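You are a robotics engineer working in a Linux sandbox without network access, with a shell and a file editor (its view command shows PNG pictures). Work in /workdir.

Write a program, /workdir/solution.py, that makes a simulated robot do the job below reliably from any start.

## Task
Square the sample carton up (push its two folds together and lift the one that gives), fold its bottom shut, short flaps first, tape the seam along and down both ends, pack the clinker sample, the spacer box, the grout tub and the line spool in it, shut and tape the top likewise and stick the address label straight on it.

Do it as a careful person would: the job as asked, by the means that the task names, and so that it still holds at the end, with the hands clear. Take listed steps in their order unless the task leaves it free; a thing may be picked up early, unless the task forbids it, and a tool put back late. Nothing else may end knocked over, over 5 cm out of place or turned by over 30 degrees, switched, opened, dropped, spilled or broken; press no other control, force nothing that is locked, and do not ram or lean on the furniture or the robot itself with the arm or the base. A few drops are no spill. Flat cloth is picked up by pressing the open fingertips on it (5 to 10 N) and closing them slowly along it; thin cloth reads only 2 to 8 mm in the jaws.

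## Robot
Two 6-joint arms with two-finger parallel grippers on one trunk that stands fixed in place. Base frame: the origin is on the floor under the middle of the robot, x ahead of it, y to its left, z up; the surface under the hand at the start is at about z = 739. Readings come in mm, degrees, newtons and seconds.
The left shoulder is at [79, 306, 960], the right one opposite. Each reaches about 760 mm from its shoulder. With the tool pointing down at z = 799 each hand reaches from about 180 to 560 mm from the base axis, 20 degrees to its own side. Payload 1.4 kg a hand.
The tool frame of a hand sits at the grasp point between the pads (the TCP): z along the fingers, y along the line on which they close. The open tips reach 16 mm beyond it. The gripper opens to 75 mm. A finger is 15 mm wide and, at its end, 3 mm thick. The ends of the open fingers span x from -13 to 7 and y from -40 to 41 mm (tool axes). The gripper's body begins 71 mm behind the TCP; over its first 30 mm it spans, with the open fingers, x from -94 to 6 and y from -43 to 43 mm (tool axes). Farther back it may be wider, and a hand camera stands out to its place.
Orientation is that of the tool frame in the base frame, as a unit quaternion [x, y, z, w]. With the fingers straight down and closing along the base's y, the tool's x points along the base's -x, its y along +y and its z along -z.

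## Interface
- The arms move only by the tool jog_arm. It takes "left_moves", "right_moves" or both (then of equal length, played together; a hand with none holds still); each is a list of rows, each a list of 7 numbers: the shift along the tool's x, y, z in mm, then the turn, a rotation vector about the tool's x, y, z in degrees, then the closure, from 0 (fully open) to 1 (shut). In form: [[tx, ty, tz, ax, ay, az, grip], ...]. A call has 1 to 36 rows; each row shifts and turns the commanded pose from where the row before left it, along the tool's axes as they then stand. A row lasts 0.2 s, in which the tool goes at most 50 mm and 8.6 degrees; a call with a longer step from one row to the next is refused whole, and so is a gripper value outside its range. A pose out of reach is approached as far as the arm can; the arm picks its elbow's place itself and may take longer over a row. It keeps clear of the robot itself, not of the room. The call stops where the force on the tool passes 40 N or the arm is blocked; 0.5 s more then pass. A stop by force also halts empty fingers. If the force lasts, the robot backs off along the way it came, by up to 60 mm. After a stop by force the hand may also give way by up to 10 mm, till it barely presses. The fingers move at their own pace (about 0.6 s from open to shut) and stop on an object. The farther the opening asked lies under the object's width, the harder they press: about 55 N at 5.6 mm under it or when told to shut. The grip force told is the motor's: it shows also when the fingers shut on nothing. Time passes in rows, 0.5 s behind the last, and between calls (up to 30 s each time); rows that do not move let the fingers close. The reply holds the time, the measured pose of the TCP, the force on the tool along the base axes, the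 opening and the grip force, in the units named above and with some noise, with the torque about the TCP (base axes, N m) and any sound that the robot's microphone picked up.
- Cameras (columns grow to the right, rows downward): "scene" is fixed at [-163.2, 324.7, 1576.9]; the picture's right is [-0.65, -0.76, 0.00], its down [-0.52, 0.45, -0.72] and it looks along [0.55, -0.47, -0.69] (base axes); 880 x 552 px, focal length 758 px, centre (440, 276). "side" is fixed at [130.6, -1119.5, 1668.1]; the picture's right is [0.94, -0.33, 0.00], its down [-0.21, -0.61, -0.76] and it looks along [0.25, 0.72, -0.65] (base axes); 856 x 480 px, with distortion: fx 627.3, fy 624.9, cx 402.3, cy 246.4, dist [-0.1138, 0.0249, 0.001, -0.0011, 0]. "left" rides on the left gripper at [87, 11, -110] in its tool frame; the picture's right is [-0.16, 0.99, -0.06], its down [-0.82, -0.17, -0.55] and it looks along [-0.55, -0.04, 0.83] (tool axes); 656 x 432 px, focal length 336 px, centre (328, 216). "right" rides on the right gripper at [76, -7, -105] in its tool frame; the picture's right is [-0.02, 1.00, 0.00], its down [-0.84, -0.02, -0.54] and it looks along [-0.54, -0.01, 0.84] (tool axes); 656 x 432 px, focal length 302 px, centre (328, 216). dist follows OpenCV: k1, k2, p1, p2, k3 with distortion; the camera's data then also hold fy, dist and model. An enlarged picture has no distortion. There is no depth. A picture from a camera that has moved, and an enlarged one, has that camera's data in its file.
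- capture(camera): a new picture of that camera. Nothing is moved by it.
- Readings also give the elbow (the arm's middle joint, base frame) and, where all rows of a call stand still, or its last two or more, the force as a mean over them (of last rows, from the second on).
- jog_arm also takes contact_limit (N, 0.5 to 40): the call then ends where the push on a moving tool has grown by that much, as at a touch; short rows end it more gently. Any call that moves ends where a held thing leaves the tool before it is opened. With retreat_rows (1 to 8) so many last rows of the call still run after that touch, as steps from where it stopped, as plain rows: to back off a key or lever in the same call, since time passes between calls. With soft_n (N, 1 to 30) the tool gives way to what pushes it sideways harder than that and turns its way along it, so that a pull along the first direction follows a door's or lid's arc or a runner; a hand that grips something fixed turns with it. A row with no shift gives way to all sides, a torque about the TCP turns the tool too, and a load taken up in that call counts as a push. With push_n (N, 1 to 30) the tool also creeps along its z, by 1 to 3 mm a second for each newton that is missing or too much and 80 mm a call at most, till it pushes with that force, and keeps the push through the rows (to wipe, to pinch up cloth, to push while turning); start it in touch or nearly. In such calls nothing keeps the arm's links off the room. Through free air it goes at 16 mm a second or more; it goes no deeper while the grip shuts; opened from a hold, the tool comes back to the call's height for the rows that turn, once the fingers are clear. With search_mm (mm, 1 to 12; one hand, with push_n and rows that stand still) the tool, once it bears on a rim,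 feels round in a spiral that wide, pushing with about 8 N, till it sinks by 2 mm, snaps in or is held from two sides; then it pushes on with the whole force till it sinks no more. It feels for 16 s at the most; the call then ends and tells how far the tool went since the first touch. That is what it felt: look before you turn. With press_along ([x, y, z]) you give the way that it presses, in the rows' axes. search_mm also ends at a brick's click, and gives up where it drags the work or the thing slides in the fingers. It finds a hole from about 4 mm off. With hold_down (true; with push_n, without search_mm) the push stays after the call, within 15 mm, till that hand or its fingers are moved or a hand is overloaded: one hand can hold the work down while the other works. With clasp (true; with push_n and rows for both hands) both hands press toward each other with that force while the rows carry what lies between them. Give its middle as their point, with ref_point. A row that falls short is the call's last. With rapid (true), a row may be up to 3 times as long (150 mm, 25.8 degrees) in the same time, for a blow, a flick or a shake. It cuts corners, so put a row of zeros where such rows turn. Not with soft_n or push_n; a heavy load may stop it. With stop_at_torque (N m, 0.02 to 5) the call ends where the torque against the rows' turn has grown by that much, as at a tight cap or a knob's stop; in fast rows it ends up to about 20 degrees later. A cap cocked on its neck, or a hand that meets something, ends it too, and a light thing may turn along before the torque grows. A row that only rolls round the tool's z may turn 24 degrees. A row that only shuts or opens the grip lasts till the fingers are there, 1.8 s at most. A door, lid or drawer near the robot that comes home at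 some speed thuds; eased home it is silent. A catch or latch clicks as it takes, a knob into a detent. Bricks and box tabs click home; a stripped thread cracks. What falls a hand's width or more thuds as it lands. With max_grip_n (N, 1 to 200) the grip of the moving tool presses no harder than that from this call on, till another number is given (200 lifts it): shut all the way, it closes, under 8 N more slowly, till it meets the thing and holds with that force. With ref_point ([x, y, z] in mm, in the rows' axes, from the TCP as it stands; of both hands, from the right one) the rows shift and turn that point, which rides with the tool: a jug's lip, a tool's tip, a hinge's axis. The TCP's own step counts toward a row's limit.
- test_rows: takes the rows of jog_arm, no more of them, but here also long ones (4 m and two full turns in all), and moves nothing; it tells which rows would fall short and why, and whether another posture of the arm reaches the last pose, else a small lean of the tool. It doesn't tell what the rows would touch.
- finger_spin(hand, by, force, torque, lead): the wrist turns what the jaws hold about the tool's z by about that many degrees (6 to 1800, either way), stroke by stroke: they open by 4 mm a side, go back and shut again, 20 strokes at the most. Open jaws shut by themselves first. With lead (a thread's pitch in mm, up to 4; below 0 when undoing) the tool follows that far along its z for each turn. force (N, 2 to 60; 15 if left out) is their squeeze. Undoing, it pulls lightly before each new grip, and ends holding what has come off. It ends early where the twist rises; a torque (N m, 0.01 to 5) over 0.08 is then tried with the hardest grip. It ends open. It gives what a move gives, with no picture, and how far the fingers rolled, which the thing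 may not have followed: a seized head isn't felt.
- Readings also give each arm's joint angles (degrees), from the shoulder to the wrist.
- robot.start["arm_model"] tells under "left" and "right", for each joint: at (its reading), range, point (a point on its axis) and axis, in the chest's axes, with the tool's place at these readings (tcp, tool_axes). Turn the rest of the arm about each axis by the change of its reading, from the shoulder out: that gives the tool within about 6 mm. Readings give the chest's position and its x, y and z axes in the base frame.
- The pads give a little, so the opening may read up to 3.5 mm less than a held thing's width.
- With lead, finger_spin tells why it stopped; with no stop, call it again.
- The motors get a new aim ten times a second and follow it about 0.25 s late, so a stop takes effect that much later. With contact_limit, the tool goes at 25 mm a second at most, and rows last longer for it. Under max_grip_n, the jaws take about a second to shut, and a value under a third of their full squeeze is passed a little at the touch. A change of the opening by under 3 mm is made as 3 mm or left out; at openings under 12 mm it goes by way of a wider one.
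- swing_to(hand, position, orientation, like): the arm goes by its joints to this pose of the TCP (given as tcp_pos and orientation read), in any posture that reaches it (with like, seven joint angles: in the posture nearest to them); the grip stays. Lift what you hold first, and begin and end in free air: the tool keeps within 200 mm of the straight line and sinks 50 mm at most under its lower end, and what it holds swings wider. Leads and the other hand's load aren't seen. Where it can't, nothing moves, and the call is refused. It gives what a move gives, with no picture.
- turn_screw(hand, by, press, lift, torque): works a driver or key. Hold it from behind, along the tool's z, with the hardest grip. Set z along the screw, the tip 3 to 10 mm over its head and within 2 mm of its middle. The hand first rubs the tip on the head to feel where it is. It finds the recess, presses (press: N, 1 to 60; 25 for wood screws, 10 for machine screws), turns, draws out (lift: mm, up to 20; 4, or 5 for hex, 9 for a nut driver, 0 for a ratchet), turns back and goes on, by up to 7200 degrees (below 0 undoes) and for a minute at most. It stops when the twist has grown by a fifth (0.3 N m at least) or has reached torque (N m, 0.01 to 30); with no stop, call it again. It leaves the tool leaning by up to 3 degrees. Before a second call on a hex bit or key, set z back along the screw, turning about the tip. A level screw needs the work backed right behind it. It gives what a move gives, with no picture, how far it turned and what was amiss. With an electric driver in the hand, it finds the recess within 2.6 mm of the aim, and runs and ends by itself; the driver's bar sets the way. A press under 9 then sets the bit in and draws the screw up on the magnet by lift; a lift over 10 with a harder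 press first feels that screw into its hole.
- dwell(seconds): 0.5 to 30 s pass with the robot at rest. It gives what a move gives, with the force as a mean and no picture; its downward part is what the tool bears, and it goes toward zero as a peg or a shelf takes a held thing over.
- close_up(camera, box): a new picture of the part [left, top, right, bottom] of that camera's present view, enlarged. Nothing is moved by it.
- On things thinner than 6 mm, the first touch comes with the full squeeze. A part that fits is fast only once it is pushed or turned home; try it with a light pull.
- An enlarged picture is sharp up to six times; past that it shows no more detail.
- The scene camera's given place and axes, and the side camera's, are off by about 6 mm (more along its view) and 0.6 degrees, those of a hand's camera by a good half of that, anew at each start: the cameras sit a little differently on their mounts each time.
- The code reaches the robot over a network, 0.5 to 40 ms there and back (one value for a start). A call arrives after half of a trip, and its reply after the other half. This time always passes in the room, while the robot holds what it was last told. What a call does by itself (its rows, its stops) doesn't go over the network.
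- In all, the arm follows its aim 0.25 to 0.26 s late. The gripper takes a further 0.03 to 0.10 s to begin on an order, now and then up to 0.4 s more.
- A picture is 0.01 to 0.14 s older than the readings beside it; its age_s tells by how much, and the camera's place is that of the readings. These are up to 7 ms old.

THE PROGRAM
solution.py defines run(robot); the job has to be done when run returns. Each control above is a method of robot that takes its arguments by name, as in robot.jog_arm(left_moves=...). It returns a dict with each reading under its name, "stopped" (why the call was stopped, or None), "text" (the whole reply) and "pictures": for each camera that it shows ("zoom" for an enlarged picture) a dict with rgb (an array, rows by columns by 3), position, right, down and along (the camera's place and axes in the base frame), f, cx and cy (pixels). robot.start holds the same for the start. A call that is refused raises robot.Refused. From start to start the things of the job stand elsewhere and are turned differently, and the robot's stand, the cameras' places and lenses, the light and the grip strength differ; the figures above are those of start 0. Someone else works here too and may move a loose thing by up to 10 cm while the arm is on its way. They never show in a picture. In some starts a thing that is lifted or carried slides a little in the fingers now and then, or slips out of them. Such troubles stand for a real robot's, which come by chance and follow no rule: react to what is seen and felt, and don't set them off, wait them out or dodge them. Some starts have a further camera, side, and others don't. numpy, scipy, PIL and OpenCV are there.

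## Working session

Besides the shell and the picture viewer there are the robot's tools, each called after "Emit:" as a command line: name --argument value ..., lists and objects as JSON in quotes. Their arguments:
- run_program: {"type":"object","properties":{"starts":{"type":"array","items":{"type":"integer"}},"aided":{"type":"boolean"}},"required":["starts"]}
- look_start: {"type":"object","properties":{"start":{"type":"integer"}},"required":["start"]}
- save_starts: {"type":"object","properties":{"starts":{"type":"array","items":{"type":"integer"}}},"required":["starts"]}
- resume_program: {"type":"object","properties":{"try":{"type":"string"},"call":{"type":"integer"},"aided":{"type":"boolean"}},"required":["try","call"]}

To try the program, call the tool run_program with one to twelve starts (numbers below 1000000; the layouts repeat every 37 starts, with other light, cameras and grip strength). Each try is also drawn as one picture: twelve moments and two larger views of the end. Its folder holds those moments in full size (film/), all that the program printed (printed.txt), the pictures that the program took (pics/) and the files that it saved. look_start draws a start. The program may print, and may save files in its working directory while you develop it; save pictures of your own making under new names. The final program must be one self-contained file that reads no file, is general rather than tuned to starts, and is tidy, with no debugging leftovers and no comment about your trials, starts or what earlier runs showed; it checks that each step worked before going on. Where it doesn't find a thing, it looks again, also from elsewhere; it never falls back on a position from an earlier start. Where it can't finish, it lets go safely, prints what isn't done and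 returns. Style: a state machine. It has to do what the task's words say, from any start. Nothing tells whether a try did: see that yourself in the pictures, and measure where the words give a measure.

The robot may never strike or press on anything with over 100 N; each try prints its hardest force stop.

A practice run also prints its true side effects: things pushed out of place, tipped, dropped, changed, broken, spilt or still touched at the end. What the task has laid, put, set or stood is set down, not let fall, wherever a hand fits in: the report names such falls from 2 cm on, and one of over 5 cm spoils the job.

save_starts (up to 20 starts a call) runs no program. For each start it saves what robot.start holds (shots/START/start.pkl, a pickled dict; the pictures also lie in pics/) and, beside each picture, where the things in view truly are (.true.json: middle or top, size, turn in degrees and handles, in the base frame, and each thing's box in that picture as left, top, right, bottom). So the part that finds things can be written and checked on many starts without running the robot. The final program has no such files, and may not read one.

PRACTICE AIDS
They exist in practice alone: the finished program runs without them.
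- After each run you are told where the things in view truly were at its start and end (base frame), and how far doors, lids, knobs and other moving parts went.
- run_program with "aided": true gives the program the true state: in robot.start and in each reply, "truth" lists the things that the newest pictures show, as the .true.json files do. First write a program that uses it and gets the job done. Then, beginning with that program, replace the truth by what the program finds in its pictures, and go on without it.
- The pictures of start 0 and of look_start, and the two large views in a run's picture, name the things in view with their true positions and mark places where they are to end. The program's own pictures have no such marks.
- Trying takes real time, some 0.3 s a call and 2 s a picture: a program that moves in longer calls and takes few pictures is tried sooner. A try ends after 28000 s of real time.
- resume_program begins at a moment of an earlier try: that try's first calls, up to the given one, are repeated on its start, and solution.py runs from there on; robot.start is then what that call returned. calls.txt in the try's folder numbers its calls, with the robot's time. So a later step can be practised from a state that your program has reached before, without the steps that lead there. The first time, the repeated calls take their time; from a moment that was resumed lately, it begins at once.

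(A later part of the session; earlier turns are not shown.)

```bash
cd /workdir && cat > tools/tr.sh <<'E'
#!/bin/bash
# tr.sh start from to [j]: trace lines of the last run of a start
cd /workdir; d=$(ls -d runs/*_start$1 | tail -1); awk -v a=$2 -v b=$3 '$1>=a && $1<=b' $d/trace.txt | (if [ -z "$4" ]; then cut -d'|' -f1; else cat; fi) | sed 's/ -0\b/ 0/g; s/w0\.0//g; s/ F [0? ]\{7\} / /; s/\(w[0-9][0-9]\)\.[0-9]/\1/g'
E
chmod +x tools/tr.sh; tools/tr.sh 13 208 236; tools/tr.sh 13 302 324; sed -n '/DRAW/,/SQUARE/p' runs/068_start2/log.txt; tools/tr.sh 2 222 266
```

```text
208 travel<stand L(108 563 264)e(-2 -1 0)f(1 0 -2)w75 d(-1 0 -1)(0 0 0) W89  
210 travel<stand R(163 103 120)e(-2 0 2)f(0 0 0)w75 d(-1 0 -1)(0 0 0) W89  
212 travel<stand R(74 41 136)e(-2 -1 1)f(-1 1 0)w75 d(-1 0 -1)(0 0 0) W89  
214 stand<_run_code R(75 42 96)e(-1 0 1)f(0 1 1)w75 d(-1 0 -1)(0 0 0) W89  
216 settle<stand R(76 41 94)e(-1 -1 -1)f(0 1 1)w75 d(-1 0 -1)(0 0 0) W89  
218 grip<stand R(80 40 94)e(3 -2 -1)f(0 0 0)w11 d(-1 -1 -1)(0 0 0) W88 F 0 0 0 -4  
221 stand<_run_code R(173 52 31)e(-2 1 0)f(-1 -1 1)w3.2 d(60 11 -24)(11 27 9) W88 F 0 0 0 -2  
223 grip<pinch R(174 52 31)e(-2 0 0)f(0 1 0)w2.6 d(61 11 -24)(11 27 9) W88 F 0 0 0 -2  
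225 stand<_run_code R(146 67 -92)e(5 0 -3)f(1 0 0)w2.6 d(49 -3 -55)(30 85 30) W82 F 0 0 0 8  
227 grip<stand R(138 66 -89)e(-2 -2 -1)f(-1 -1 2)w50 d(47 -6 -52)(31 86 31) W82 F 0 0 0 1  
229 stand<_run_code R(86 40 142)e(0 -1 -5)f(-4 0 -3)w50 d(11 6 1)(0 0 2) W82 F 0 0 0 1  
231 travel<watch L(-43 214 170)e(-1 -1 -2)f(0 1 0)w75 d(11 6 1)(0 0 2) W82 F 0 0 0 1  
233 travel<watch R(-219 -25 172)e(0 1 0)f(0 0 1)w75 d(11 6 1)(0 0 2) W82 F 0 0 0 1  
235 travel<watch R(-224 -21 170)e(0 1 -1)f(0 -1 1)w75 d(11 6 1)(0 0 2) W82 F 0 0 0 1  
302 travel<reach R(-2 -115 155)e(1 -1 -2)f(-2 2 -1)w60 d(0 0 1)(0 0 0) W82 F 0 0 0 1  
304 reach<fold_short R(-3 -112 96)e(0 1 -2)f(0 0 0)w60 d(0 0 1)(0 0 0) W82 F 0 0 0 1  
306 settle<reach R(-4 -113 97)e(-1 0 -1)f(0 -1 0)w60 d(0 0 1)(0 0 0) W82 F 0 0 0 1  
308 grip<pinch R(-3 -113 97)e(0 0 -1)f(1 -1 0)w2.6 d(-9 -1 1)(0 0 5) W85 F 0 -1 0 1  
310 fold_short<_run_code R(-17 -120 98)e(2 -1 -1)f(1 -1 1)w2.6 d(-18 -6 1)(0 0 3) W85 F 0 -1 0 1  
312 fold_short<_run_code R(-16 -74 76)e(1 1 -1)f(1 0 4)w2.6 d(-18 -3 1)(0 0 2) W86 F 0 54 0 -2  
314 fold_short<_run_code R(-16 -61 61)e(1 -6 10)f(-1 -4 10)w59 d(-18 3 1)(0 0 2) W86 F 0 42 0 -2  
316 fold_short<_run_code R(-5 -54 44)e(10 -14 15)f(0 0 12)w60 d(-9 28 1)(0 0 2) W84 F 0 33 0 -2  
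319 fold_short<_run_code R(-16 -32 146)e(0 1 -1)f(-3 1 -1)w59 d(-15 45 1)(0 0 1) W85 F 0 26 0 -2  
321 travel<watch L(-42 213 169)e(-1 -1 -2)f(0 1 0)w75 d(-5 51 1)(0 0 3) W85 F 0 26 0 -2  
323 travel<watch R(-223 -22 170)e(0 0 -1)f(0 1 -2)w74 d(-5 51 1)(0 0 3) W85 F 0 26 0 -2  
199 DRAW
  212 drawn (-1 1 -5) (7 1 0) d(0 8 12)(-10 0 0) W2 F 0 -0 0 0 L(3 155 -6)f(7 -2 2)w0.0 R(5 -74 5)f(6 -1 -4)w0.0 
  221 find sample carton (452 -219 25) q0.52 err (2 1 0)
  goal (445 -220 20)
221 CLEAR
221 SQUARE
222 travel<square L(73 199 -10)e(-3 0 0)f(0 -2 0) d(0 0 2)(0 0 0) W2  
224 square<_run_code L(6 198 -10)e(-2 0 -1)f(1 0 1) d(0 0 2)(0 0 0) W2  
226 settle<square L(6 199 -9)e(-2 0 0)f(0 0 0) d(0 0 2)(0 0 0) W2  
228 settle<square L(5 200 -10)e(-3 1 0)f(0 0 0) d(0 0 2)(0 0 0) W2  
230 square<_run_code L(-5 202 -9)e(-1 3 1)f(6 2 0) d(0 0 2)(0 0 0) W2  
232 travel<square R(77 -203 -9)e(0 1 -1)f(0 4 2) d(0 0 2)(0 0 0) W2  
234 square<_run_code R(16 -203 -8)e(1 0 0)f(0 0 0) d(0 0 2)(0 0 0) W2  
236 square<_run_code R(-3 -203 -7)e(-2 1 1)f(4 0 0) d(0 0 2)(0 0 0) W2  
238 square<_run_code L(-4 202 -10)e(1 0 0)f(0 0 0) d(0 0 2)(0 0 0) W2  
240 square<_run_code R(2 -199 -8)e(-3 1 0)f(0 -1 -1) d(0 0 2)(0 0 0) W2  
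242 settle<square R(6 -199 -9)e(2 1 -1)f(-1 0 1) d(0 0 2)(0 0 0) W2  
244 settle<square R(6 -200 -8)e(2 0 0)f(0 0 0) d(0 0 2)(0 0 0) W2  
246 square<_run_code L(-5 202 -10)e(0 0 0)f(1 -1 0) R(3 -186 -8)e(-1 -2 0)f(-2 -4 -2) d(0 7 2)(0 0 0) W2  
248 square<_run_code L(-3 200 -11)e(2 -2 -1)f(0 6 0) R(4 -179 -7)e(-2 5 1)f(0 -6 1) d(1 10 2)(0 0 1) W2  
250 square<_run_code L(-1 198 -12)e(4 -4 -2)f(0 13 0) R(6 -176 -4)e(-3 8 3)f(0 -9 2) d(3 10 3)(-1 0 1) W2  
252 square<_run_code L(0 197 -12)e(5 -5 -2)f(0 18 0) R(7 -173 -5)e(-5 10 3)f(-1 -18 -1) d(3 11 3)(-1 0 1) W2  
254 square<_run_code L(1 197 -14)e(5 -5 -4)f(0 22 0) R(6 -171 -4)e(-10 12 4)f(0 -22 1) d(3 11 4)(-1 0 1) W2  
256 square<_run_code L(-1 197 -14)e(4 -4 -4)f(2 18 0) R(14 -173 -1)e(-10 9 7)f(0 -20 -1) d(7 11 5)(-2 0 2) W2  
258 square<_run_code L(-1 198 -13)e(3 -3 -3)f(3 14 0) R(22 -174 2)e(-15 6 9)f(0 -11 3) d(11 11 6)(-2 0 3) W2  
260 square<_run_code L(-2 199 -14)e(3 -3 -4)f(3 12 0) R(43 -173 3)e(-15 0 11)f(0 -12 0) d(21 12 6)(-2 0 6) W2  
262 square<_run_code L(-2 199 -14)e(3 -2 -4)f(3 9 0) R(67 -169 3)e(-16 -9 11)f(1 -11 1) d(33 14 6)(-2 0 10) W2  
264 square<_run_code L(-3 200 -14)e(2 -2 -4)f(2 5 -1) R(95 -162 3)e(-14 -22 10)f(2 -12 0) d(47 18 6)(-2 0 15) W2  
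```

```bash
cd /workdir && tools/tr.sh 13 150 184 | sed 's/square<_run_code//'
```

```text
150 settle<square R(11 -202 -8)e(-2 1 2)f(0 0 0) d(-1 0 2)(0 0 0) W2  
152 settle<square R(11 -202 -8)e(-2 1 1)f(1 0 0) d(-1 0 2)(0 0 0) W2  
154  R(-3 -203 -8)e(0 0 1)f(5 0 1) d(-1 0 2)(0 0 0) W2  
156  L(-4 196 1)e(0 -1 1)f(3 -1 0) d(-1 0 2)(0 0 0) W2  
158  R(2 -202 -8)e(-2 2 1)f(-1 -2 -1) d(-1 0 2)(0 0 0) W2  
160 settle<square R(5 -205 -9)e(0 -2 0)f(-1 -1 -1) d(-1 0 2)(0 0 0) W2  
162  L(-4 196 1)e(0 -1 1)f(5 0 2) R(5 -190 -10)e(0 -2 -1)f(0 -1 0) d(-1 3 2)(0 0 0) W2  
164  L(-3 193 2)e(2 -3 2)f(6 7 -2) R(6 -185 -6)e(-1 2 3)f(0 -6 -2) d(-1 4 3)(0 0 0) W2  
166  L(-3 192 3)e(1 -4 3)f(7 14 2) R(7 -183 -4)e(-2 5 5)f(0 -12 -1) d(0 4 3)(0 0 0) W3  
168  L(-2 190 1)e(2 -7 1)f(8 17 0) R(10 -181 -4)e(-2 6 5)f(0 -16 0) d(2 4 3)(0 0 0) W4  
170  L(-2 188 2)e(2 -8 2)f(7 20 -1) R(13 -179 -2)e(-3 8 6)f(0 -21 -2) d(4 4 3)(0 0 0) W5  
172  L(-2 188 2)e(2 -8 2)f(6 15 -5) R(20 -180 -3)e(-4 5 6)f(1 -18 0) d(7 4 3)(0 0 0) W7  
174  L(-3 190 0)e(2 -7 0)f(6 11 -5) R(32 -181 -2)e(-6 3 7)f(0 -14 0) d(13 4 4)(-1 0 0) W12  
176  L(-4 191 0)e(0 -5 0)f(5 9 0) R(52 -176 -2)e(-7 0 7)f(1 -10 0) d(23 7 4)(-1 0 0) W19  
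178  L(-4 192 1)e(0 -5 1)f(7 10 3) R(77 -165 -2)e(-6 -1 7)f(3 -8 2) d(35 13 4)(-1 0 0) W29  
180  L(-4 192 0)e(1 -4 0)f(4 4 -2) R(105 -146 -4)e(-5 -3 5)f(4 -9 1) d(49 23 4)(0 0 0) W41  
183  L(-4 193 -1)e(0 -3 -1)f(2 2 0) R(157 -51 -5)e(-1 -7 4)f(10 -4 2) d(77 71 3)(0 0 -1) W83  
```

```bash
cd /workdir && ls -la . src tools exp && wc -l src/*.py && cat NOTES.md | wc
```

```text
.:
total 172
drwxr-xr-x 12 agent agent   4096 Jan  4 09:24 .
drwxr-xr-x 22 root  root    4096 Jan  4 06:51 ..
-rw-r--r--  1 agent agent  13312 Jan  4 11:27 NOTES.md
drwxr-xr-x  2 agent agent   4096 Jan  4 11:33 __pycache__
drwxr-xr-x  2 agent agent   4096 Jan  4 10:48 exp
drwxr-xr-x  5 agent agent   4096 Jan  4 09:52 old
drwxr-xr-x  2 agent agent   4096 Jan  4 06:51 pics
drwxr-xr-x 80 agent agent   4096 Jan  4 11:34 runs
drwxr-xr-x 42 agent agent   4096 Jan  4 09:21 shots
-rw-r--r--  1 agent agent 108517 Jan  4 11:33 solution.py
drwxr-xr-x  2 agent agent   4096 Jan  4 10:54 src
drwxr-xr-x  3 agent agent   4096 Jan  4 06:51 start0
drwxr-xr-x  2 agent agent   4096 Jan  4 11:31 tmp
drwxr-xr-x  2 agent agent   4096 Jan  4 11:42 tools

exp:
total 28
drwxr-xr-x  2 agent agent 4096 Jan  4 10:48 .
drwxr-xr-x 12 agent agent 4096 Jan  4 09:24 ..
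-rw-r--r--  1 agent agent 2310 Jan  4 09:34 dev.py
-rw-r--r--  1 agent agent 6710 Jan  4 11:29 job.py
-rw-r--r--  1 agent agent  846 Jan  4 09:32 s1.py
-rw-r--r--  1 agent agent 1462 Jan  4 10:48 t1.py

src:
total 124
drwxr-xr-x  2 agent agent  4096 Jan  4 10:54 .
drwxr-xr-x 12 agent agent  4096 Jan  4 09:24 ..
-rw-r--r--  1 agent agent  3237 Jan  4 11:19 a_base.py
-rw-r--r--  1 agent agent 10474 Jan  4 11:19 b_arm.py
-rw-r--r--  1 agent agent  2900 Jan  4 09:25 c_view.py
-rw-r--r--  1 agent agent 11826 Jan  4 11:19 d_rig.py
-rw-r--r--  1 agent agent  7803 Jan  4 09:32 e_calib.py
-rw-r--r--  1 agent agent  8488 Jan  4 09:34 f_find.py
-rw-r--r--  1 agent agent  4189 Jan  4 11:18 g_things.py
-rw-r--r--  1 agent agent  8085 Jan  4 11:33 h_poses.py
-rw-r--r--  1 agent agent  6828 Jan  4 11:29 i_scene.py
-rw-r--r--  1 agent agent  8250 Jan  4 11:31 j_porter.py
-rw-r--r--  1 agent agent  6924 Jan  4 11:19 j_squaring.py
-rw-r--r--  1 agent agent 20476 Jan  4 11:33 k_job.py

tools:
total 100
drwxr-xr-x  2 agent agent 4096 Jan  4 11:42 .
drwxr-xr-x 12 agent agent 4096 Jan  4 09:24 ..
-rw-r--r--  1 agent agent 1626 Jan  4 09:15 ba0.py
-rw-r--r--  1 agent agent 2148 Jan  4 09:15 ba1.py
-rw-r--r--  1 agent agent  947 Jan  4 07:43 body.py
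-rw-r--r--  1 agent agent 1413 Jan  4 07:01 cam.py
-rw-r--r--  1 agent agent 1328 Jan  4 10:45 draw.py
-rw-r--r--  1 agent agent 2359 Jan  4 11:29 dry.py
-rw-r--r--  1 agent agent 2156 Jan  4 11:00 dry_extra.py
-rw-r--r--  1 agent agent  423 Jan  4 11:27 ed.py
-rw-r--r--  1 agent agent  658 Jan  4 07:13 fitk.py
-rw-r--r--  1 agent agent  521 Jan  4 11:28 kin.py
-rwxr-xr-x  1 agent agent  178 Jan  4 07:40 last.sh
-rwxr-xr-x  1 agent agent  385 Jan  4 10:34 logs.sh
-rwxr-xr-x  1 agent agent  271 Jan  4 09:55 mk.sh
-rw-r--r--  1 agent agent 1392 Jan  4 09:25 mock.py
-rwxr-xr-x  1 agent agent  719 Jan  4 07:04 mont.py
-rw-r--r--  1 agent agent  570 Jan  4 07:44 r2.py
-rw-r--r--  1 agent agent 1114 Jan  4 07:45 r3.py
-rw-r--r--  1 agent agent  448 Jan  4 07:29 reach.py
-rw-r--r--  1 agent agent  236 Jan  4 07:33 res.py
-rw-r--r--  1 agent agent  830 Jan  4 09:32 sv.py
-rw-r--r--  1 agent agent 1045 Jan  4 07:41 tops.py
-rwxr-xr-x  1 agent agent  316 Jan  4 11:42 tr.sh
-rw-r--r--  1 agent agent  305 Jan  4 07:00 truth.py
  131 src/a_base.py
  204 src/b_arm.py
   60 src/c_view.py
  250 src/d_rig.py
  135 src/e_calib.py
  156 src/f_find.py
   94 src/g_things.py
  145 src/h_poses.py
  130 src/i_scene.py
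  159 src/j_porter.py
  124 src/j_squaring.py
  412 src/k_job.py
 2000 total
     63    2181   13312
```

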